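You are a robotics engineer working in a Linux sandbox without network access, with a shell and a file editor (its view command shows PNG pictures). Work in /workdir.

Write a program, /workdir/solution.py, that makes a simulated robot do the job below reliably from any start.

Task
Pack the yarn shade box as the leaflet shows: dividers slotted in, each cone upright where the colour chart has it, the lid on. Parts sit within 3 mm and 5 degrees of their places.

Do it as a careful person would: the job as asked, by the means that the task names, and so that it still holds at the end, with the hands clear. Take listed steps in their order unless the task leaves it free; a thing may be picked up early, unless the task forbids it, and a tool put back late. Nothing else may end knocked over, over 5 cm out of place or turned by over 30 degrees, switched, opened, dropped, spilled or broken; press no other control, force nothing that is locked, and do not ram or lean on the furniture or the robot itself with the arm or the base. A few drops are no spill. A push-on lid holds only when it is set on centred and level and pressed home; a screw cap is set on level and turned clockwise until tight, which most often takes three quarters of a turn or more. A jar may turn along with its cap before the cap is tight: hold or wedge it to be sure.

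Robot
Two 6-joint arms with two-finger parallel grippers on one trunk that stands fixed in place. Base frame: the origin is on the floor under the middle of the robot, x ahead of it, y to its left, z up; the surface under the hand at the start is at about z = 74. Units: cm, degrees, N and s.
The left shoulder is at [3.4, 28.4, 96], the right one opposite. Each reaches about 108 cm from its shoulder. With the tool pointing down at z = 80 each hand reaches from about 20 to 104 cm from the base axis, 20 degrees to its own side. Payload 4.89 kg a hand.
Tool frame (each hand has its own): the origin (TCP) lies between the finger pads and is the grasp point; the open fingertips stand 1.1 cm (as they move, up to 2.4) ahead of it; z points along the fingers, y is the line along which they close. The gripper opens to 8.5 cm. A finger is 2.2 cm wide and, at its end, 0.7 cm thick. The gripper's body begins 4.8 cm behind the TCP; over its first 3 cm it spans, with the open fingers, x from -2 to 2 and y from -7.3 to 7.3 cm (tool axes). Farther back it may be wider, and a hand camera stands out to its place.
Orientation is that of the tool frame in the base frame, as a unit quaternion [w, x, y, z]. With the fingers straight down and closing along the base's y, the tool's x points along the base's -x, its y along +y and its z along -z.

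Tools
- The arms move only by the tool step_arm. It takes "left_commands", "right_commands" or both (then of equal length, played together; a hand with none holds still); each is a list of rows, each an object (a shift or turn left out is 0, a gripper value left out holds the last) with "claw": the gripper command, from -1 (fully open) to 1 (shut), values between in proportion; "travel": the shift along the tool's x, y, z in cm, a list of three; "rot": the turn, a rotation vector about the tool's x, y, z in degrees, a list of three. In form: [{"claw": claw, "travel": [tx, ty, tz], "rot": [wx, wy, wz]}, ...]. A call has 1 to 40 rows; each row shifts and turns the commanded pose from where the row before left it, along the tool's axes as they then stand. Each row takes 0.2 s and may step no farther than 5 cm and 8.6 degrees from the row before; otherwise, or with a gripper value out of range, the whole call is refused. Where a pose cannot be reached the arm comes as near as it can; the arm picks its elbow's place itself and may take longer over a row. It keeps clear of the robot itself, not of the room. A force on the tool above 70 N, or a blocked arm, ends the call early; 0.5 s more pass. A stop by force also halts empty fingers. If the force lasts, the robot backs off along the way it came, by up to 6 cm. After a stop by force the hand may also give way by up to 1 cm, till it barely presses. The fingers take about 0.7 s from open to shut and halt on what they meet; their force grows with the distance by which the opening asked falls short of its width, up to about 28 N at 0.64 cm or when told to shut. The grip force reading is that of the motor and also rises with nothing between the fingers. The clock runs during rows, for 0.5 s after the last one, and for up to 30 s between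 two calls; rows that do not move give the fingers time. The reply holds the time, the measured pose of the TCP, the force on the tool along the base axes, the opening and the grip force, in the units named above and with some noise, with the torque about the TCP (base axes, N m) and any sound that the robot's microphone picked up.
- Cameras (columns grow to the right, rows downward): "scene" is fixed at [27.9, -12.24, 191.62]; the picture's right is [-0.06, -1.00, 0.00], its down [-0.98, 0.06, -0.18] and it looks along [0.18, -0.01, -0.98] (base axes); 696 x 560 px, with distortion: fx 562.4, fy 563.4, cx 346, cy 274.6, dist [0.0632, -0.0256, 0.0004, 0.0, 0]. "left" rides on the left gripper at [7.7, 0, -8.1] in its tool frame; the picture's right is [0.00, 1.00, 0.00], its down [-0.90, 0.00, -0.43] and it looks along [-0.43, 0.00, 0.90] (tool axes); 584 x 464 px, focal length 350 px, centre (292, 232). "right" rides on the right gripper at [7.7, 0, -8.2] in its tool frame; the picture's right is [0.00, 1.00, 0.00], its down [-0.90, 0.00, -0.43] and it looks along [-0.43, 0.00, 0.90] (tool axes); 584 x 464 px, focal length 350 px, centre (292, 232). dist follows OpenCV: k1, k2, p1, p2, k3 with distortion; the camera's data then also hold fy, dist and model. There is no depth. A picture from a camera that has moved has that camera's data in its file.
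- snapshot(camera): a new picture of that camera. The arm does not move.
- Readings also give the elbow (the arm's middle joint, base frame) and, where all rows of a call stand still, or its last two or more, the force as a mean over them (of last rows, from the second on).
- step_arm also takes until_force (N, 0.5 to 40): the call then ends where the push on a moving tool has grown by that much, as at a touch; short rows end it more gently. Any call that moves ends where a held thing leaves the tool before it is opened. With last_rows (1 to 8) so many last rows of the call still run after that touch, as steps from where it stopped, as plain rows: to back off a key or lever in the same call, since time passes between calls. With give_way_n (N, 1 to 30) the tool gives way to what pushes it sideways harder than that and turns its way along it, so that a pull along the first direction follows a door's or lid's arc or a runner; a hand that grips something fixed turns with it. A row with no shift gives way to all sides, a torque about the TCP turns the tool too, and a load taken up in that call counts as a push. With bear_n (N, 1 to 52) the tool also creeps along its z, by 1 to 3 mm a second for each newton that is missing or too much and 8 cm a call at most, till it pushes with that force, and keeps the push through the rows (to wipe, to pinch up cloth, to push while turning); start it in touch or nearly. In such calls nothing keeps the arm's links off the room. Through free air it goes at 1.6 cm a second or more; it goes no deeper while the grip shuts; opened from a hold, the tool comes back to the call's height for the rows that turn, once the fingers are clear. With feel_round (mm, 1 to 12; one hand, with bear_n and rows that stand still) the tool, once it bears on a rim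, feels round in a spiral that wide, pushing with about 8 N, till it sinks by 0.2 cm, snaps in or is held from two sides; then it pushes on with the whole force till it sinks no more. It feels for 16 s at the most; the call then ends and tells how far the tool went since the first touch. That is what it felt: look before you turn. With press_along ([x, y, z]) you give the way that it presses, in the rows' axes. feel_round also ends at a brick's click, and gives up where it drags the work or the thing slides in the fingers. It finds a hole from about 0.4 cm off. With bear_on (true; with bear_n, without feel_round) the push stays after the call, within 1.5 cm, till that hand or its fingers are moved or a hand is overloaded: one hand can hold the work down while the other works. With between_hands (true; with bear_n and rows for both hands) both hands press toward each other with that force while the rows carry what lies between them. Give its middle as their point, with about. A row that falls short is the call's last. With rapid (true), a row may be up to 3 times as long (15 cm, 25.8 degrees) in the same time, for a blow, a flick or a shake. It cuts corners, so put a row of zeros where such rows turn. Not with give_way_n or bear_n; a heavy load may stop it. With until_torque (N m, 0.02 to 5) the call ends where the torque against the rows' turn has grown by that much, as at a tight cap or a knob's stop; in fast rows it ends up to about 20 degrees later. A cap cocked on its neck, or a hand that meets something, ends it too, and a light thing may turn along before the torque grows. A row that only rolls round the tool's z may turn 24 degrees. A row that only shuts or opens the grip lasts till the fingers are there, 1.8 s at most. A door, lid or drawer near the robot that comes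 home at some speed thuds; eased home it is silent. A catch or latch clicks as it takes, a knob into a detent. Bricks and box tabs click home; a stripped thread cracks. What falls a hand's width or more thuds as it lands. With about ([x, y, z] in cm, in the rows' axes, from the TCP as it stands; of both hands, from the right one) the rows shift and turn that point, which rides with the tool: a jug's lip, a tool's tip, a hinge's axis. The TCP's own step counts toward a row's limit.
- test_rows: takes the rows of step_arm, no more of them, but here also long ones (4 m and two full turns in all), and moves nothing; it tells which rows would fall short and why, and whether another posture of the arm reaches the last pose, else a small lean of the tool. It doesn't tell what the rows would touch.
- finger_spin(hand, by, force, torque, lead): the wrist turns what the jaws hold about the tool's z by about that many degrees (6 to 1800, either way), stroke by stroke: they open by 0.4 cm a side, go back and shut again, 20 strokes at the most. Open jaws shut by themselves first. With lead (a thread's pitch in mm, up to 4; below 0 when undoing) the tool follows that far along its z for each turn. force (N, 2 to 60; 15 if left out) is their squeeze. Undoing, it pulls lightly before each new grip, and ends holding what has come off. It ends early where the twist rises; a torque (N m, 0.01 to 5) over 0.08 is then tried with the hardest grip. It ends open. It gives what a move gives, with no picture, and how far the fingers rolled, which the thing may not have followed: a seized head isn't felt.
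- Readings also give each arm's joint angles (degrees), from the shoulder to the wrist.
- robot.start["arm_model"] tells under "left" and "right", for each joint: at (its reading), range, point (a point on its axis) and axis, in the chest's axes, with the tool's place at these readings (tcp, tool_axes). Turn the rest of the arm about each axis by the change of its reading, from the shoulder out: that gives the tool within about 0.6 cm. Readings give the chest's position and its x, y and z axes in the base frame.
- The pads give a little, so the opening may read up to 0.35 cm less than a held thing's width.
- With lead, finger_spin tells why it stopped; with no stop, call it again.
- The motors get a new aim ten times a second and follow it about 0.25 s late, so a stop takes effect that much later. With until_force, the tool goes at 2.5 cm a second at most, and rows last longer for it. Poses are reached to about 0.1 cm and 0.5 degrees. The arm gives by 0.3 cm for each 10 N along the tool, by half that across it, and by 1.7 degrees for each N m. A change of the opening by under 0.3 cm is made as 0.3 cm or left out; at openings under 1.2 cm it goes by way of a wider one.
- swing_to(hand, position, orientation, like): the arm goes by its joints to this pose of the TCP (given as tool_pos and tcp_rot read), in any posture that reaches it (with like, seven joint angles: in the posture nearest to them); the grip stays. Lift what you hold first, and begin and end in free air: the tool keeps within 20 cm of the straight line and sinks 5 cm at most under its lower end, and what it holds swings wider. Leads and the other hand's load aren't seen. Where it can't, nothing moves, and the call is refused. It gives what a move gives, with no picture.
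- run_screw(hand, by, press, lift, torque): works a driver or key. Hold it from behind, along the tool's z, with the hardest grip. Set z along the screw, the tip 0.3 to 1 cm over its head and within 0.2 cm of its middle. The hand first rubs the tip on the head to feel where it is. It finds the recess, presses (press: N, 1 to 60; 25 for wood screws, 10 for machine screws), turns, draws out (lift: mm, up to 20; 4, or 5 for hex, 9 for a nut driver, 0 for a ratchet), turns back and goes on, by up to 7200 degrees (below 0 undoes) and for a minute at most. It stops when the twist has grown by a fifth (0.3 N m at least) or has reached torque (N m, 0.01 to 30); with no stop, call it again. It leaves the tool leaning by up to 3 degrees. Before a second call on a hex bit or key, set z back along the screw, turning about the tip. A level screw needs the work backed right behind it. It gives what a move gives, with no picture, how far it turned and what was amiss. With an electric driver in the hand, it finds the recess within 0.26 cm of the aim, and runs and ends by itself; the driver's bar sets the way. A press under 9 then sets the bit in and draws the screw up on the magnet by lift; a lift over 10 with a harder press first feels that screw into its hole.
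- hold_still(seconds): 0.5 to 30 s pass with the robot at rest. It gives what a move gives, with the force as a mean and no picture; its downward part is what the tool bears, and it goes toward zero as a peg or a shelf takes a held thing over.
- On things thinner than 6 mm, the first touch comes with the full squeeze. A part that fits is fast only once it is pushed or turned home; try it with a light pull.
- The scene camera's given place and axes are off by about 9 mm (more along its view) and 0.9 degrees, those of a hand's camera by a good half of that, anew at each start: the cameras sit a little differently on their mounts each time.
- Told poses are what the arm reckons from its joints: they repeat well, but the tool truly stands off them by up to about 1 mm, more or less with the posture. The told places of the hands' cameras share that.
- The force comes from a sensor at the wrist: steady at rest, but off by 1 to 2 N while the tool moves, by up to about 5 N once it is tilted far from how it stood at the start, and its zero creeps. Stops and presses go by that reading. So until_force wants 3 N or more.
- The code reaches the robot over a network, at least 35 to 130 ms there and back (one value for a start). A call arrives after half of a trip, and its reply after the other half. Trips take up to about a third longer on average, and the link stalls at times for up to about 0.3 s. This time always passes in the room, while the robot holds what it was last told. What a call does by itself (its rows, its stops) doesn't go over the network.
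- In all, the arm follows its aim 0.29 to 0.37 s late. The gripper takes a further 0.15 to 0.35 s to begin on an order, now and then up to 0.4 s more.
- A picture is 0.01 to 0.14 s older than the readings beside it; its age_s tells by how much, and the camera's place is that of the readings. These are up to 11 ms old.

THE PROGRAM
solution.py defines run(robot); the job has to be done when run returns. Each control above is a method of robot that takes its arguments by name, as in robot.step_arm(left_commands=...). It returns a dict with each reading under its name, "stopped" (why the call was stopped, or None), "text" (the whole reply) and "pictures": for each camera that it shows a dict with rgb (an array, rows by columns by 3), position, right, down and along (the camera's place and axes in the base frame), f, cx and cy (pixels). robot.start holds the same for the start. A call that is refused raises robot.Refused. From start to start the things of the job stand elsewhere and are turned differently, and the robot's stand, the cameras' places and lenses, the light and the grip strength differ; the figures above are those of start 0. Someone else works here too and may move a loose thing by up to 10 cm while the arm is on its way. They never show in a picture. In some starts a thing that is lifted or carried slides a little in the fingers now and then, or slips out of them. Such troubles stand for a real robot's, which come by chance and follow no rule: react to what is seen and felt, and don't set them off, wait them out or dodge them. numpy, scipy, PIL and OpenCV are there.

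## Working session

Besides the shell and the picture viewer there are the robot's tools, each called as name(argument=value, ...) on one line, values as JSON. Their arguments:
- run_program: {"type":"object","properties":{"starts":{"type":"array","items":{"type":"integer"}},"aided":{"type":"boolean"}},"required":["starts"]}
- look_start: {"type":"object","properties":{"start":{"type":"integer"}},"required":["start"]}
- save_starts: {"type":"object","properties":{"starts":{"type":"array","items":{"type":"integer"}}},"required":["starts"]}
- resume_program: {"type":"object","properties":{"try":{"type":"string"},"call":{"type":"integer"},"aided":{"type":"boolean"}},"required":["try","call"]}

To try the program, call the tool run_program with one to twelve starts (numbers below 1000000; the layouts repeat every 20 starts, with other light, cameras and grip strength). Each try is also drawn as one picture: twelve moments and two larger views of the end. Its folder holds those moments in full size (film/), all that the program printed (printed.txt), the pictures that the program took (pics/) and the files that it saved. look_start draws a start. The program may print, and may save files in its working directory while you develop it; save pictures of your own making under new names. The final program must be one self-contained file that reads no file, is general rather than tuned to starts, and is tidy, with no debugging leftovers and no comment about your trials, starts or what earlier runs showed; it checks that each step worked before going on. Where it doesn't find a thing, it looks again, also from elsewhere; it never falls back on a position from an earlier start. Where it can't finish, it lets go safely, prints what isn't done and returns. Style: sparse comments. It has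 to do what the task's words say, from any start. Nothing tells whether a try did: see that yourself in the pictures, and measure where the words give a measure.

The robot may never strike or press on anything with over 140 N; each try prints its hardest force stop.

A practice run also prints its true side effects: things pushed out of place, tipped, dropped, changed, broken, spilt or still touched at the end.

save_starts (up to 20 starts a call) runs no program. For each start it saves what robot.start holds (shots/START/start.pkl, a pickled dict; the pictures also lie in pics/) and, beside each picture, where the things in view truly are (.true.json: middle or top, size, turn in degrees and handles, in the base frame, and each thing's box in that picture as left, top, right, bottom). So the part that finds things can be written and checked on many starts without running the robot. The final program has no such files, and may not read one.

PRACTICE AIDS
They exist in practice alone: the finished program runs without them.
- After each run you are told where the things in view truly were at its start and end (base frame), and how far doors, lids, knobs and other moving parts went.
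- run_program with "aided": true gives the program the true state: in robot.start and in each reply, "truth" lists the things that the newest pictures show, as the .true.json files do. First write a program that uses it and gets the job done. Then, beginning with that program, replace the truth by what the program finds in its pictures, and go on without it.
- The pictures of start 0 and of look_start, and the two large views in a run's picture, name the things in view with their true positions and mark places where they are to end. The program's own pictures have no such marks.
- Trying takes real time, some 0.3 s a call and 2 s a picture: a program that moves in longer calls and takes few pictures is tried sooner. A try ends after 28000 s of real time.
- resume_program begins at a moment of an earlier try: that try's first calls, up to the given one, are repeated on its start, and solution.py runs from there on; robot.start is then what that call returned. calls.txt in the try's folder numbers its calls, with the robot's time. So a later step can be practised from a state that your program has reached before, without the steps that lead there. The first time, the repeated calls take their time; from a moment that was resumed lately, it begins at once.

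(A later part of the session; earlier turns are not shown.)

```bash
        self.length = length
        self.grips = [*self.face_grips(), *self.edge_grips()]

    def face_grips(self):
        end, middle = self.length / 2, 0 if self.length == LONG else -0.7
        for yaw, tilt, depth, x in product((0, 180), (0, -20, 20, -38, 38), (2.1, 1.2, 0.6),
                                           (0, -end / 2, end / 2, 2 - end, end - 1)):
            tips = Pose().spun(yaw) @ Pose((middle + x, 0, -depth), tool_axes(0, tilt))
            for skew in (0, -20, 20):
                cost = 2.1 - depth + abs(skew) / 10 + 3 * bool(tilt or x) + abs(x) / 10
                yield grip_at(tips, CARD, cost, skew)
                yield grip_at(self.upturned @ tips, CARD, cost + 8, skew)

    def edge_grips(self):
        end = self.length / 2 - 1.3
        for face, yaw, roll, x in product((-90, 90), (0, 180), (0, -25, 25), (-5.5, 5.5, -end, end, 0)):
            sine, cosine = np.sin(np.radians(abs(roll))), np.cos(np.radians(roll))
            tips = Pose((x, 0, -CARD_HEIGHT / 2), turn(face * X)) @ Pose(R=tool_axes(yaw, 0, roll))
            cost = 5 + abs(roll) / 12 + abs(x) / 20 + 3 * (x == 0)
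            yield grip_at(tips.backed(0.1 - sine * CARD_HEIGHT / 2), CARD_HEIGHT * cosine, cost, press=0.9)

    def crown(self, view, pose):
        return card_edges(self.length)

    def edges(self, view, pose):
        """The face toward the camera and, on a standing divider, the far side of its upper edge."""
        near = np.copysign(CARD / 2, pose.inverse()(view.camera.p)[1])
        face = Pose((0, near, -CARD_HEIGHT / 2), turn(90 * X))
        edges = np.array(placed(rectangle((self.length / 2, CARD_HEIGHT / 2), 0), face))
        if abs(pose.R[2, 2]) < 0.6:
            return edges
        end, z = self.length / 2 - 0.5, 0 if pose.R[2, 2] > 0 else -CARD_HEIGHT
        return np.concatenate([edges, segments(((-end, -near, z), (end, -near, z), near * Y))], axis=1)

    def turns(self, rng, count):
        roll = rng.choice([0, 60, 90, 90, 120], count) + rng.normal(0, 8, count)
        return Rotation.from_euler("ZYX", np.c_[rng.uniform(0, 180, count), rng.normal(0, 9, count), roll], True)

    def righted(self, views, pose):
        """Tells the top edge from the bottom edge by the notches."""
        places, depth = ((-1, 0, 1), -0.9) if self.length == LONG else ((-0.5, 0.5), 0.9 - CARD_HEIGHT)
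        points = np.array([[(n * PITCH + x, 0, depth + z) for x in np.linspace(-0.9, 0.9, 19)]
                           for n in places for z in (-0.4, 0, 0.4)])

        def notches(pose):
            total = 0.0
            for view in views:
                rgb, seen = view.colours(pose(points))
                light = np.log(rgb + 10)
                odd = np.linalg.norm(light - light[:, [0]], axis=2), np.linalg.norm(light - light[:, [-1]], axis=2)
                total += np.minimum(np.minimum(*odd)[:, 5:-5].max(1), 0.5) @ seen.all(1)
            return total

        return max(pose, pose @ self.upturned, key=notches)


class Cone(Part):
    """A cone of yarn. Its frame lies on top of its core."""
    slack, play, grain = (1, 1, 0, 0, 0, 0), (0.08, 0.08), 0.8
    spins = range(0, 360, 15)
    grips = grips_from_above(-2.1, 3.05, spins, range(-32, 33, 8))
    grips += [grip_at(Pose(-4.6 * Z, tool_axes(spin, tilt)).backed(-1), 4.0, 5 + abs(abs(tilt) - 90) / 15)
              for spin, tilt in product(spins, (-180, -150, -120, -90, -60, 60, 90, 120, 150))]

    def __init__(self, shade):
        step, foot = SHOULDER - CONE_HEIGHT, 0.35 - CONE_HEIGHT
        super().__init__(NAMES[shade] + " cone", Lathe(
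            (0, 0, TAN), (CORE_R, 0, TAN), (CORE_R, step, TAN), (SHOULDER_R, step, shade),
            (HEM_R, HEM - CONE_HEIGHT, shade), (FOOT_R, foot, shade), (FOOT_R, -CONE_HEIGHT, TAN),
            (0, -CONE_HEIGHT, TAN)))
        self.shade = shade
        self.place = Pose(((shade % 4 - 1.5) * PITCH, (1 - shade // 4) * PITCH, FLOOR + CONE_HEIGHT))

    def crown(self, view, pose):
        boxed = pose.p[2] > view.arm.table + CONE_HEIGHT + FLOOR / 2
        return cone_edges(view, pose, FLOOR + CONE_HEIGHT - RIM if boxed else CONE_HEIGHT)

    def edges(self, view, pose):
        return cone_edges(view, pose, CONE_HEIGHT)

    def turns(self, rng, count):
        return Rotation.from_quat(rng.normal(size=(count, 4)))


class Lid(Part):
    """Its frame lies in the middle of its lower edge."""
    slack, play, grain = LEVEL, (0.02, 0.026), 2.2
    grips = grips_from_above(KNOB_TOP - 1.9, 2 * KNOB_R, (-90, 90), (0, -12, 12))
    place = Pose(FLOOR * Z)

    def __init__(self):
        knob = Lathe((0, KNOB_TOP, TAN), (KNOB_R, KNOB_TOP, TAN), (KNOB_R, LID_HEIGHT, TAN))
        super().__init__("lid", Slab(LID, 0, LID_HEIGHT), knob)

    def edges(self, view, pose):
        return LID_EDGES

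    crown = edges

    def turns(self, rng, count):
        return Rotation.from_euler("ZYX", np.c_[rng.uniform(0, 180, count), rng.normal(0, 12, (count, 2))], True)
E
python3 - <<'E'
p='/workdir/src/f_search.py'
s=open(p).read()
i=s.index('def unhidden')
s=s[:i]+'''def unhidden(edges_of, cloud):
    """A model for fit without the edges that lie behind the cloud's points."""
    tree = cKDTree(cloud)

    def model(view, pose):
        edges = edges_of(view, pose)
        points = pose(edges[0])
        rays = points[:, None] + unit(view.camera.p - points)[:, None] * np.arange(0.5, 9, 0.3)[:, None]
        free = tree.query(rays, distance_upper_bound=0.3)[0].min(1) > 0.3
        return edges[:, free] if free.any() else edges
    return model
'''
s=s.replace('''        return total / len(views) - 10 * np.maximum(lowest - world[..., 2].min(1), 0)
''','''        astray = np.maximum(np.linalg.norm((middles - centre)[:, :2], axis=1) - radius, 0)
        return total / len(views) - 10 * (np.maximum(lowest - world[..., 2].min(1), 0) + astray)
''')
s=s.replace('''    for thing in others:
        for piece in thing.pieces:
''','''    for thing in others if NAVY not in paints else ():
        for piece in thing.pieces:
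''')
s=s.replace('''            for paint, image in maps.items():
                if piece.paint == paint or piece.paint != NAVY:
                    alike = np.linalg.norm(unit(palette[paint]) - unit(palette[piece.paint])) < 0.07
                    image[mask] = np.clip(image[mask], -0.3, 0.1 if alike else 1)
''','''            for paint, image in maps.items() if piece.paint != NAVY else ():
                alike = np.linalg.norm(unit(palette[paint]) - unit(palette[piece.paint])) < 0.07
                image[mask] = np.clip(image[mask], -0.3, 0.1 if alike else 1)
''')
open(p,'w').write(s)
E
cat > src/g_grip.py <<'E'


Plan = namedtuple("Plan", "cost arm part grip opening")


def hand(opening, width):
    """The space that a gripper takes in its tool's frame while it shuts from the opening to the width."""
    tip, gap = fingertip(width), opening / 2
    return [Slab((1.1, gap + 0.75), tip - 1.0, tip), Slab((1.1, gap + 1.4), tip - 2.4, tip - 1.0),
            Slab((1.5, gap + 2.0), tip - 4.2, tip - 2.4), Slab((2.0, max(gap + 3.1, 6)), -7.8, tip - 4.2),
            Slab((4.0, 4.5), -25, -7.8), Slab((2.5, 4.5), -25, -7.0, middle=CAMERA_PLACE[:2])]


def clearance(tool, slabs, cloud, table=-np.inf):
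    points = tool.inverse()(cloud)
    gaps = [np.maximum(slab.low - points, points - slab.high).max(1).min(initial=9) for slab in slabs]
    return min(*gaps, min(tool(slab.corners)[:, 2].min() for slab in slabs) - table)


def span(part, grip):
    """The opening that just admits the part, and the part's points that stand beside the gripper's body."""
    points = grip.start.inverse()(part.points)
    between = (np.abs(points[:, 0]) < 1.4) & (points[:, 2] < fingertip(grip.width) + grip.press)
    return max(2 * np.abs(points[between, 1]).max(initial=0), grip.width), part.points[points[:, 2] < -3]


def hover_for(arm, grasp):
    return grasp.backed(max(7.5, (arm.table + 12.5 - grasp.p[2]) / max(-grasp.R[2, 2], 0.6)))


def plan_grip(arm, part, cloud, spurned):
    """The cheapest reachable grip with room for the hand, or None. Grasps like the spurned ones cost more."""
    cloud = cloud[np.linalg.norm(cloud - part.centre, axis=1) < 12 + np.ptp(part.points[:, 0])]
    options, best = [], None
    for grip in part.grips:
        tool = part.pose @ grip.start
        if tool.lean < 52:
            failed = sum(np.linalg.norm(old.p - tool.p) < 1 and angle_of(old.R.T @ tool.R) < 20 for old in spurned)
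            options.append((grip.cost + (tool.lean / 30) ** 2 + arm.twist(tool) / 120 + 2.5 * failed, grip, tool))
    for cost, grip, tool in sorted(options, key=lambda option: option[0]):
        if best and cost >= best.cost:
            break
        width, beside = span(part, grip)
        obstacles = np.r_[cloud, part.pose(beside)]
        for margin, extra in ((1.6, 0), (0.8, 1)):
            room = clearance(tool, hand(width + margin, grip.width), obstacles, arm.table)
            total = cost + extra + max(1 - room, 0)
            if room > 0.12 and not (best and total >= best.cost) and arm.reaches(tool, hover_for(arm, tool)):
                best = Plan(total, arm, part, grip, width + margin)
    return best


def plan_handover(giver, taker):
    """The giver's pose and the taker's plan for passing the load on so that it can be stood up, or None."""
    part, first = giver.load, giver.held.inverse()
    body = first(np.concatenate([slab.skin(0.6)[:, :3] for slab in hand(giver.opening + 1.2, giver.opening)]))
    options = []
    for grip in part.grips:
        apart = np.degrees(np.arccos(np.clip(first.R[:, 2] @ grip.start.R[:, 2], -1, 1)))
        if grip.start.lean < 40 and 50 < apart < 112 and np.allclose(grip.start.R, grip.seat.R):
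            options.append((grip.cost + apart / 40 - abs(first.R[:, 1] @ grip.start.R[:, 1]), grip))
    for cost, grip in sorted(options, key=lambda option: option[0])[:60]:
        width, beside = span(part, grip)
        if clearance(grip.start, hand(width + 1.6, grip.width), np.r_[body, beside]) < 0.4:
            continue
        a, b = first.R[:, 2], grip.start.R[:, 2]
        up, across = -unit(a + b), giver.sign * unit(b - a)
        middle = Pose((first.p + grip.start.p) / 2, np.c_[np.cross(across, up), across, up])
        for yaw, x in product((0, -25, 25), (54, 46, 62)):
            pose = flat((x, 0, giver.table + 17), yaw) @ middle.inverse()
            grasp = pose @ grip.start
            if giver.reaches(pose @ first) and taker.reaches(grasp, hover_for(taker, grasp)):
                return pose @ first, Plan(cost, taker, part, grip, width + 1.6)
    return None


def rim_in_sight(tool, box):
    """How many rim points of the short or of the long walls, whichever are fewer, the hand's camera would show."""
    q = (tool @ Pose(CAMERA_PLACE, CAMERA_AXES)).inverse()(box(RIM_EDGES[0]))
    column, row = (q[:, :2] / q[:, 2:]).T
    seen = (np.abs(column) < 0.78) & (row > -0.62) & (row < 0.2) & ((np.abs(column) > 0.2) | (row < -0.2))
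    long = np.abs(RIM_EDGES[1][:, 0]) > 0.5
    return min(seen[long].sum(), seen[~long].sum())
E
cat > src/h_scene.py <<'E'


class Scene:
    """Where things are, as far as the hand cameras have shown."""

    def __init__(self, robot):
        self.arms = self.left, self.right = Arm(robot, "left"), Arm(robot, "right")
        self.box, self.rack, self.lid = new_box(), Thing("rack", Slab((5, 6.8), 0, 1.6)), Lid()
        self.cards = [Card(length) for length in (LONG, LONG, SHORT, SHORT, SHORT)]
        self.cones = [Cone(shade) for shade in range(len(NAMES))]
        self.parts = [*self.cards, *self.cones, self.lid]
        self.area = self.lid_home = None
        self.rng = np.random.default_rng(0)

    def things(self, *but):
        left_out = [*but, self.left.load, self.right.load]
        return [thing for thing in (self.box, self.rack, *self.parts) if thing.sure and thing not in left_out]

    def cloud(self, *but):
        return np.concatenate([thing.pose(thing.points) for thing in self.things(*but)])

    def other(self, arm):
        return self.right if arm is self.left else self.left

    def use(self, arm):
        self.other(arm).park()
        return arm

    def arm_for(self, part, p):
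        """Cones are the left arm's and the rest the right arm's, unless they lie well on the other side."""
        arm = self.left if part in self.cones else self.right
        return arm if p[1] * arm.sign > -18 else self.other(arm)

    def near_box(self, points, margin=0.0):
        return bool(np.all(np.abs(self.box.pose.inverse()(points)[..., :2]) < np.add(BASE, margin), axis=-1).any())

    def move_box(self, pose):
        for part in self.parts:
            if part.packed:
                part.pose = pose @ self.box.pose.inverse() @ part.pose
        self.box.seen_at(pose)

    def survey_box(self, arm):
        spots = [np.array([x, y * arm.sign, arm.table + 4]) for x in (60, 48, 72) for y in (3, 32, -12)]
        for spot in [self.box.centre] + spots if self.box.sure else spots:
            view = arm.inspect(spot, 46, tilt=8)
            box = view and find_box(view.without([arm.load] if arm.load else []), spot, 26)
            if box:
                return self.move_box(like(box, self.box.pose.yaw) if self.box.sure else box)
        raise Failure("the box was not found")

    def track_box(self, *views):
        """Refines the box's pose; False unless a short and a long wall show about where they were."""
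        loose = [part for part in self.parts if part.sure and not (part.packed and part in self.cards)]
        views, table = [view.without(loose) for view in views], views[0].arm.table
        box, share = fit(views, RIM_EDGES, self.box.pose.at_height(table), (3, 3, 0.1, 0, 0, 10), (10, 4, 2))
        if share < 0.6 or not np.max([walls_seen(view, box) for view in views], axis=0).all():
            return False
        self.move_box(level(box, table))
        return True

    def prepare(self, arm):
        """Calibrates an arm's camera on the empty box and finds the box's labelled side."""
        self.survey_box(self.use(arm))
        centre, heading = self.box.pose(RIM * Z), arm.heading(self.box.pose.p)
        across, aside = heading + wrap(self.box.pose.yaw + 90 - heading, 180), 9 * turn(heading * Z) @ Y
        stances = [(across, -18, 0), (heading, 24, aside), (heading, 12, -aside),
                   (heading - 85, 0, 0), (heading + 85, 0, 0)]
        views = [arm.inspect(centre + shift, 29, yaw, tilt) for yaw, tilt, shift in sorted(stances, key=lambda s: s[0])]
        views = [view for view in views if view]
        require(len(views) > 2, "the box is out of sight")
        mount, box, agreeing = calibrate(arm, views, self.box.pose.at_height(arm.table))
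        evidence = sum(label_evidence(view, box) for view in views)
        require(agreeing > 0.75 and abs(evidence) > 0.4, "the box was not seen well enough")
        arm.mount, arm.table, arm.palette = mount, box.p[2], palette_of(views, box)
        self.box.seen_at(box if evidence > 0 else box.spun(180))
        return True

    def note_cones(self, view, spot):
        """Takes note of missing cones that stand on the table, the surest shades first."""
        sightings = []
        for top in find_discs(view, spot, 30, view.arm.table + CONE_HEIGHT, CORE_R):
            pose, share = fit([view], self.cones[0].edges, Pose(top), Cone.slack, (3, 2, 2), coloured=True)
            shade = shade_of(view, pose.p)
            if share > 0.6 and shade is not None and not self.near_box(top):
                distances = np.linalg.norm(SHADES - shade, axis=1)
                sightings.append((distances.min(), self.cones[distances.argmin()], pose))
        for distance, cone, pose in sorted(sightings, key=lambda sighting: sighting[0]):
            taken = any(known.sure and np.linalg.norm(known.pose.p - pose.p) < 2 for known in self.cones)
            if distance < 0.22 and not cone.sure and not taken:
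                cone.seen_at(pose)

    def note_cards(self, view, spot):
        for length, pose in sorted(find_cards(view, spot, 20), key=lambda found: found[1].p[0]):
            taken = any(known.sure and np.linalg.norm(known.pose.p - pose.p) < 2 for known in self.cards)
            missing = [card for card in self.cards if card.length == length and not card.sure]
            if missing and not taken and not self.near_box(pose.p, 1):
                missing[0].seen_at(pose)

    def note_lid(self, view, spot):
        pose = find_lid(view, spot, 26, view.arm.table)
        if pose and not self.near_box(pose.p):
            self.lid.seen_at(pose)

    def scan(self, arm, parts, note, distance, spots):
        for x, y in spots:
            if not all(part.sure for part in parts):
                spot = np.array([x, y, arm.table + 4])
                view = self.use(arm).inspect(spot, distance, tilt=8)
                if view:
                    note(view, spot)

    def survey_cones(self):
        self.scan(self.left, self.cones, self.note_cones, 36,
                  ((42, 0), (42, 25), (62, 12), (60, 42), (80, 38), (80, 8), (42, 45), (62, -12), (80, -10)))
        return True

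    def survey_rest(self):
        arm = self.right
        self.scan(arm, self.cards, self.note_cards, 36, ((48, -33), (58, -28), (38, -33), (55, -45)))
        self.scan(arm, [self.lid], self.note_lid, 44, ((72, -35), (60, -40), (75, -20), (50, -30)))
        cards = [card.pose for card in self.cards if card.sure]
        if cards:
            self.rack.seen_at(flat(np.mean([card.p for card in cards], axis=0), cards[0].yaw).at_height(arm.table))
        self.area, self.lid_home = Delaunay(self.cloud()[::25, :2]), self.lid.pose
        return True

    def refit(self, views, part, reach=8):
        """The part's pose as the views have it, or None if it is not about where it was."""
        edges, slack = (part.crown, part.slack) if part.standing else (part.edges, (0.1, 0.1, 0.1, 0, 0, 0))
        coloured = not (part.standing and part in self.cards)
        pose, share = fit(views, unhidden(edges, self.cloud(part)), part.pose, slack, (reach, 3, 2), coloured)
        return pose if share > 0.5 else None

    def identify(self, views, part, spot):
        """Seeks a part in any posture near the spot."""
        others, model = self.things(part), unhidden(part.edges, self.cloud(part))
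        twins = [thing for thing in others if isinstance(thing, type(part))]
        for attempt in range(3):
            fits = []
            for value, guess in search(views, part, others, spot, 16, views[0].arm.table, self.rng)[:8]:
                pose, share = fit(views, model, guess, (1, 1, 1, 15, 15, 15), (5, 3, 2), coloured=True)
                if value > 0 and all(np.linalg.norm(twin.centre - pose(part.middle)) > 0.8 for twin in twins):
                    fits.append((value * share ** 2, share, pose))
            if fits:
                _, share, pose = max(fits, key=lambda found: found[0])
                if share > 0.7:
                    return part.seen_at(part.stood(part.righted(views, pose)))
                others.append(copy(part))
                others[-1].pose = pose

    def examine(self, arm, spot):
        """Looks at a spot from several sides and brings all parts there up to date."""
        heading = arm.heading(spot)
        views = [arm.inspect(spot, 30, heading + yaw, tilt) or arm.inspect(spot, 30, heading + yaw / 2, tilt)
                 for yaw, tilt in ((-75, -12), (0, 16), (0, -16), (75, -12))]
        views = [view for view in views if view]
        if len(views) < 2:
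            return
        self.track_box(*views)
        close = [part for part in self.parts if part.pose and np.linalg.norm(part.centre - spot) < 18]
        for part in close:
            if part.sure and np.linalg.norm(part.centre - spot) < 12 and not part.packed:
                pose = self.refit(views, part)
                part.pose, part.sure = pose or part.pose, bool(pose)
        return views, [part for part in close if not part.sure]

    def hunt(self, part):
        """Looks for a part where it last was, then around there, then all over the table."""
        grid = [np.array([x, y, TABLE + 3]) for x in (42, 60, 78) for y in range(-45, 46, 18)]
        last = np.r_[part.centre[:2], TABLE + 3] if part.pose else grid[8]
        for spot in [last] + sorted(grid, key=lambda p: np.linalg.norm(p - last)):
            arm = self.use(self.arm_for(part, spot))
            if part not in self.cards:
                view = arm.inspect(spot, 40, tilt=8)
                if view:
                    (self.note_lid if part is self.lid else self.note_cones)(view, spot)
            for _ in range(0 if part.sure else 2):
                views, missing = self.examine(arm, spot) or ([], [])
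                for sought in [part] + [other for other in missing if other is not part] if views else ():
                    self.identify(views, sought, spot)
                if not part.sure or np.linalg.norm((part.centre - spot)[:2]) < 8:
                    break
                spot = np.r_[part.centre[:2], spot[2]]
            if part.sure:
                return
        raise Unfinished(f"the {part.name} was not found")
E
cat > src/i_job.py <<'E'


class Job(Scene):
    def __init__(self, robot):
        super().__init__(robot)
        self.spurned = []

    def persist(self, step, *details):
        """Repeats a step until it reports that it is done."""
        for _ in range(10):
            try:
                if step(*details):
                    return
            except Failure as trouble:
                print("Trying again:", trouble)
                self.withdraw()
        raise Unfinished("a step kept failing")

    def withdraw(self):
        """Frees and raises both hands, as far as that can be done."""
        for arm, recourse in product(self.arms, (self.set_down, self.lower, None)):
            try:
                if recourse and arm.load:
                    recourse(arm)
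                elif not recourse and arm.aim.p[2] < arm.table + 14:
                    arm.move(arm.aim.at_height(arm.table + 15))
            except Failure as trouble:
                print("While letting go:", trouble)

    def plan(self, part):
        arm, cloud = self.arm_for(part, part.centre), self.cloud(part)
        plan = plan_grip(arm, part, cloud, self.spurned)
        if plan and plan.cost < 3:
            return plan
        second = plan_grip(self.other(arm), part, cloud, self.spurned)
        return second if second and (not plan or second.cost + 2 < plan.cost) else plan

    def take(self, parts):
        """Picks up the handiest of the parts and returns the arm that holds it."""
        plans = [plan for plan in map(self.plan, parts) if plan]
        require(plans, f"there is no room to grip the {parts[0].name}")
        plan = min(plans, key=lambda plan: plan.cost + plan.part.centre[0] / 20)
        arm, part = self.use(plan.arm), plan.part
        if part in self.cards and part.standing:
            heading = arm.heading(part.pose.p)
            view = arm.inspect(part.pose.p, 24, heading + wrap(part.pose.yaw + 90 - heading, 180), tilt=8)
            self.confirm(part, view and fit_card(view, part.pose, part.length, 8))
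            plan = plan_grip(arm, part, self.cloud(part), self.spurned)
            require(plan, f"there is no room to grip the {part.name}")
        self.seize(plan)
        if arm.feel(arm.aim.raised(2), force=15):
            part.sure = False
            arm.let_go()
            raise Failure(f"the {part.name} is stuck")
        return arm

    def confirm(self, part, pose):
        part.pose, part.sure = pose or part.pose, bool(pose)
        require(pose, f"the {part.name} is not where it was")

    def seize(self, plan):
        """Closes in on a part along the fingers and shuts them, looking before either."""
        _, arm, part, grip, opening = plan
        hover = hover_for(arm, part.pose @ grip.start)
        arm.travel(hover, arm.table + 14, opening=opening, rest=1)
        self.confirm(part, self.refit([arm.look()], part))
        grasp = part.pose @ grip.start
        try:
            if arm.feel(grasp, rest=1):
                self.spurned.append(grasp)
                self.confirm(part, None)
            self.confirm(part, self.refit([arm.look()], part, 6) and part.pose)
            if grip.press and arm.feel(grasp.backed(-grip.press), force=4, speed=0.25):
                arm.move(arm.aim.backed(fingertip(grip.width) - fingertip(opening)))
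            if not max(grip.width - 0.5, 0.12) < arm.grip(0) < grip.width + 0.4:
                self.spurned.append(grasp)
                arm.grip(opening)
                self.confirm(part, None)
        except Failure:
            arm.move(hover_for(arm, arm.aim), speed=2)
            raise
        miss = grasp.inverse() @ arm.pose
        arm.load, arm.held = part, grip.seat.nudged(np.r_[miss.p * [1, 0, 1], turn_of(miss.R) * Y]).inverse()

    def carry(self, arm, goal, **options):
        """Takes the load to the goal, high enough to pass over all that stands on the way."""
        load, cloud = arm.held(arm.load.skin(1.5)[:, :3]), self.cloud()
        route = [arm.aim] + arm.path(arm.aim, goal, 4.5)
        hang = max(pose.p[2] - pose(load)[:, 2].min() for pose in route)
        swept = cKDTree(np.concatenate([pose(load)[:, :2] for pose in route]))
        below = cloud[swept.query(cloud[:, :2], distance_upper_bound=2.5)[0] < 2.5]
        arm.travel(goal, below[:, 2].max(initial=arm.table + FLOOR + CONE_HEIGHT) + 1.5 + hang, **options)

    def gauge(self, view, edges, slack, reaches=(12, 6, 3, 2), coloured=True):
        """How the load lies off its supposed pose in the fingers, in its own frame."""
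        supposed = view.tool @ view.arm.held
        pose, share = fit([view], edges, supposed, slack, reaches, coloured)
        require(share > 0.5, f"the {view.arm.load.name} has shifted in the fingers")
        return supposed.inverse() @ pose

    def hand_over(self, giver):
        """Passes a part that was picked up lying to the other hand, which takes it from its top."""
        part, found = giver.load, plan_handover(giver, self.other(giver))
        require(found, f"the {part.name} cannot be stood up in this grip")
        meeting, plan = found
        self.carry(giver, meeting, rest=2)
        view = giver.look()
        slack = (0.3, 0.3, 0.3, 5, 5, 0 if part in self.cones else 5)
        giver.held = giver.held @ self.gauge(view, part.edges, slack)
        part.pose = view.tool @ giver.held
        self.seize(plan)
        giver.let_go()
        return self.use(plan.arm)

    def free_spot(self, arm):
        """A pose of the tool that rests its load on free table: upright if the grip allows, else tipped."""
        part, cloud = arm.load, self.cloud()
        if part is self.lid and self.lid_home:
            return min((self.lid_home.spun(spin) @ arm.held.inverse() for spin in part.spins), key=arm.twist)
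        stance = arm.held.inverse()
        stance = Pose(R=tool_axes(0, *(tool_angles(stance.R)[1:] if stance.lean < 42 else (0, 30))))
        load, tree, options = (stance @ arm.held)(part.skin(1.5)[:, :3]), cKDTree(cloud[:, :2]), []
        for x, y, yaw in product(range(36, 73, 3), range(-48, 49, 3), range(-90, 91, 30)):
            pose = flat((x, y, arm.table - load[:, 2].min()), yaw)
            points = pose(load)[:, :2]
            room = tree.query(points, distance_upper_bound=7)[0].min()
            if room > 1.5 and (self.area.find_simplex(points) >= 0).all():
                options.append((np.linalg.norm(pose.p - arm.aim.p) / 25 + abs(yaw) / 200 - min(room, 7), pose @ stance))
        slabs = hand(arm.opening + 1.2, arm.opening)
        for _, tool in sorted(options, key=lambda option: option[0]):
            if clearance(tool, slabs, cloud) > 1 and arm.reaches(tool, tool.raised(10), hover_for(arm, tool)):
                return tool
        raise Failure("there is no free spot on the table")

    def set_down(self, arm):
        goal = self.free_spot(self.use(arm))
        if arm.load is self.lid:
            self.swing_lid(arm, goal)
        else:
            self.carry(arm, goal.raised(7))
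        self.lower(arm)

    def lower(self, arm):
        """Lowers the load till it rests on something, and leaves it there."""
        part = arm.load
        gap = (arm.aim @ arm.held)(part.points)[:, 2].min() - arm.table
        if not arm.feel(arm.aim.raised(1 - gap), force=4):
            arm.feel(arm.aim.raised(-1.8), force=3.5, speed=0.25)
        part.sure = False
        arm.let_go()

    def handiest(self, arm, place):
        """Of the places that are the same for the load, the one that suits the arm and its camera best."""
        cloud, slabs, options = self.cloud(), hand(arm.opening + 1.2, arm.opening), []
        cloud = cloud[np.linalg.norm(cloud - self.box.pose(place.p), axis=1) < 16]
        for twin in map(place.spun, arm.load.spins):
            tool = self.box.pose @ twin @ arm.held.inverse()
            room, sight = clearance(tool, slabs, cloud), rim_in_sight(tool.raised(7.5), self.box.pose)
            if room > -0.2:
                options.append((arm.twist(tool) / 120 - min(room, 0.6) - min(sight / 25, 2), twin, tool))
        for _, twin, tool in sorted(options, key=lambda option: option[0]):
            if arm.reaches(tool, tool.raised(8.5)):
                return twin
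        raise Failure(f"the {arm.load.name} cannot be put in with this grip")

    def ease_in(self, arm, goal, wiggles):
        """Lowers a divider or the lid by small steps, feeling sideways where it catches; True if it went home."""
        entry = RIM - FLOOR
        if arm.feel(goal.raised(entry + 1.1)):
            return False
        arm.settle(goal.raised(entry + 0.75))
        zero, force = arm.upward_force, 0.0
        for height in np.arange(entry + 0.5, 1.2, -0.25):
            tried = []
            for wiggle in [0 * X, *wiggles]:
                arm.follow([goal.shifted(wiggle).raised(height)], rest=2)
                tried.append((arm.upward_force - zero, goal.shifted(wiggle)))
                if tried[-1][0] < max(force, 0) + 0.9:
                    break
            force, goal = min(tried, key=lambda attempt: attempt[0])
            if force > 5:
                return False
        arm.feel(goal.raised(-0.8), force=8, speed=0.4)
        return arm.pose.p[2] < goal.p[2] + 1.1

    def put_card(self, arm, place):
        card = arm.load
        if arm.held.R[0, 0] > 0:
            arm.held = arm.held.spun(180)
        require(abs(arm.held.p[0]) < 1.5 and angle_of(arm.held.R @ FLIP) < 6, "the divider needs a straighter grip")
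        place = self.handiest(arm, place)
        for _ in range(3):
            lookout = self.box.pose @ place @ Pose((-4.5 if card.length == LONG else -1.5, 0, 6.4))
            self.carry(arm, lookout @ arm.held.inverse(), rest=2)
            view = arm.look()
            arm.held = arm.held @ self.gauge(view, held_edge, (0, 1, 0, 0, 0, 5), (10, 4, 2), coloured=False)
            shift = card_shift(view, view.tool @ arm.held, card.length)
            if shift is not None and abs(shift) > 0.12:
                arm.held = arm.held @ Pose(shift * X)
            if not self.track_box(view):
                self.survey_box(arm)
                continue
            seat = self.box.pose @ place
            goal = seat @ arm.held.inverse()
            arm.move(goal.raised(6.4))
            wiggles = [*np.outer((0.1, -0.1, 0.2, -0.2, 0.3, -0.3), Y), *np.outer((0.15, -0.15, 0.3, -0.3), X)]
            if self.ease_in(arm, goal, np.array(wiggles) @ seat.R.T):
                break
        else:
            raise Failure("the divider does not go in")
        arm.let_go()
        heading = arm.heading(seat.p)
        view = arm.inspect(seat.p, 26, heading + wrap(seat.yaw + 90 - heading, 180), tilt=-16)
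        tracked = view and self.track_box(view)
        card.pose = self.box.pose @ place
        self.confirm(card, tracked and self.refit([view], card))
        card.sure = self.in_place(card, place)

    def put_cone(self, arm, place):
        cone, place, foot = arm.load, self.handiest(arm, place), -CONE_HEIGHT * Z
        for _ in range(3):
            self.carry(arm, (self.box.pose @ place @ arm.held.inverse()).raised(7.5), rest=1)
            view = arm.look()
            slide = self.gauge(view, cone.edges, (1, 1, 1, 8, 8, 0))
            arm.held = arm.held @ (slide if angle_of(slide.R) > 2.5 else Pose(slide(foot) - foot))
            if self.track_box(view):
                break
            self.survey_box(arm)
        goal = self.box.pose @ place @ arm.held.inverse()
        arm.move(goal.raised(4.8))
        if arm.feel(goal.raised(1.0), force=4):
            arm.move(goal.raised(7.5))
            raise Failure(f"the {cone.name} met something above its cell")
        arm.settle(goal.raised(0.6), 0.05, 0.6, 3)
        arm.feel(goal.raised(-0.4), force=3.5, speed=0.25)
        arm.let_go()
        view = arm.look()
        self.track_box(view)
        cone.pose = self.box.pose @ place
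        self.confirm(cone, self.refit([view], cone, 12))

    def swing_lid(self, arm, goal):
        """Brings the lid above the goal. It is turned in front of the box, away from the boards."""
        waypoint = self.box.pose.p - 7 * X + (goal.p[2] - arm.table + 9 - (goal @ arm.held).p[2] + arm.table) * Z
        self.carry(arm, Pose(waypoint, arm.aim.R), speed=3)
        arm.move(Pose(waypoint, goal.R), goal.at_height(waypoint[2]), speed=3, rest=2)

    def put_lid(self, arm):
        seat = self.box.pose @ self.handiest(arm, self.lid.place)
        self.swing_lid(arm, seat @ arm.held.inverse())
        slide = self.gauge(arm.look(), LID_EDGES, (1, 1, 1, 3, 3, 5))
        if np.linalg.norm(slide.p) > 0.25 or angle_of(slide.R) > 1:
            arm.held = arm.held @ slide
        wiggles = [seat.R @ turn(angle * Z) @ X * size for size in (0.15, 0.3) for angle in range(0, 360, 45)]
        require(self.ease_in(arm, seat @ arm.held.inverse(), wiggles), "the lid does not go on")
        self.lid.sure = False
        arm.let_go(2)

    def in_place(self, part, place, within=0.22):
        error = (self.box.pose @ place).inverse() @ part.pose
        straight = part in self.cones or abs(wrap(error.yaw, 180)) < 2.5
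        return part.standing and straight and np.linalg.norm(error.p[:2]) < within and abs(error.p[2]) < 0.28

    def pack(self, parts, place):
        """One go at filling a place with any of the parts; True once it is filled."""
        for part in parts:
            if not part.sure:
                self.hunt(part)
            if self.in_place(part, place):
                part.packed, self.spurned = True, []
                return True
        arm = self.take(parts)
        if arm.held.inverse().lean > 42:
            arm = self.hand_over(arm)
        (self.put_cone if arm.load in self.cones else self.put_card)(arm, place)
        return False

    def pack_cards(self):
        top = FLOOR + CARD_HEIGHT
        places = [(LONG, flat((0, y * PITCH, top), 0)) for y in (0.5, -0.5)]
        for length, place in places + [(SHORT, flat((x * PITCH, 0, top), 90)) for x in (-1, 0, 1)]:
            self.persist(self.pack, [card for card in self.cards if card.length == length and not card.packed], place)

    def pack_cones(self):
        for cone in self.cones:
            try:
                if not cone.packed:
                    self.persist(self.pack, [cone], cone.place)
            except Unfinished as trouble:
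                print(f"Leaving the {cone.name}:", trouble)
        if not all(cone.packed for cone in self.cones):
            raise Unfinished("the lid stays off while cones are missing")

    def audit(self):
        """Measures the box and every cone in it; True if all are still in place."""
        arm = self.use(self.right)
        centre, heading = self.box.pose(RIM * Z), arm.heading(self.box.pose.p)
        views = [arm.inspect(centre, 28, heading + yaw, tilt) for yaw, tilt in ((60, 8), (0, -8), (-60, 8))]
        views = [view for view in views if view]
        if not (views and self.track_box(*views)):
            self.survey_box(arm)
            return False
        for cone in self.cones:
            pose = self.refit(views, cone)
            cone.pose, cone.sure = pose or cone.pose, bool(pose)
            cone.packed = cone.sure and self.in_place(cone, cone.place, 0.26)
        return all(cone.packed for cone in self.cones)

    def close(self):
        """One go at the lid; True once it is on."""
        lid = self.lid
        if not lid.sure:
            self.hunt(lid)
        # The lid hides the box, but it can sink to its seat only around the box's walls.
        lid.packed = self.in_place(lid, lid.place, 1.5)
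        if lid.packed:
            return True
        if self.near_box(lid.pose(lid.points), -0.5):
            self.set_down(self.take([lid]))
        elif self.audit():
            self.put_lid(self.take([lid]))
        else:
            self.pack_cones()
        return False

    def run(self):
        try:
            self.persist(self.prepare, self.left)
            self.persist(self.survey_cones)
            self.persist(self.prepare, self.right)
            self.persist(self.survey_rest)
            self.pack_cards()
            self.pack_cones()
            self.persist(self.close)
        except Unfinished as trouble:
            print("Stopped:", trouble)
        self.withdraw()
        for arm in self.arms:
            try:
                arm.park()
            except Failure as trouble:
                print(f"The {arm.side} arm is not parked:", trouble)
        missing = [part.name for part in self.parts if not part.packed]
        print("Not in place: " + ", ".join(missing) if missing else "The box is packed.")


def run(robot):
    Job(robot).run()
E
python3 - <<'E'
p='/workdir/src/d_find.py'
s=open(p).read()
print(s[-1500:])
E
```

```text
ne(eye, top, bottom):
    """The outline of a frustum about z, seen from the eye; its ends are given as (radius, z)."""
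    upper, lower = circle(*top), circle(*bottom)
    normal = np.cross(upper[1], upper[0] - lower[0])
    front = ((eye - upper[0]) * normal).sum(1) > 0
    parts = [upper[:, front != (eye[2] > top[1])], lower[:, front != (eye[2] < bottom[1])]]
    flare = (bottom[0] - top[0]) / (top[1] - bottom[1])
    cosine = (top[0] + flare * (top[1] - eye[2])) / max(np.hypot(*eye[:2]), 1e-6)
    for side in (-1, 1) if abs(cosine) < 1 else ():
        out = turn((bearing(eye) + side * np.degrees(np.arccos(cosine))) * Z) @ X
        parts.append(segments((top[0] * out + top[1] * Z, bottom[0] * out + bottom[1] * Z, -out), spacing=0.3))
    return np.concatenate(parts, axis=1)


def cone_edges(view, cone, depth):
    """The outlines of a cone's core and yarn, down to that depth below its top, where its frame lies."""
    eye, step = cone.inverse()(view.camera.p), SHOULDER - CONE_HEIGHT
    parts = [outline(eye, (CORE_R, 0), (CORE_R, step)), outline(eye, (SHOULDER_R, step), (HEM_R, HEM - CONE_HEIGHT))]
    near, far = (0, 1) if eye[2] > step else (1, 0)
    hull = cv2.convexHull(np.float32(view.project(cone(parts[near][0]))))
    parts[far] = parts[far][:, [cv2.pointPolygonTest(hull, tuple(pixel), True) < -2
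                                for pixel in view.project(cone(parts[far][0]))]]
    edges = np.concatenate(parts, axis=1)
    return edges[:, edges[0][:, 2] >= -depth]
```

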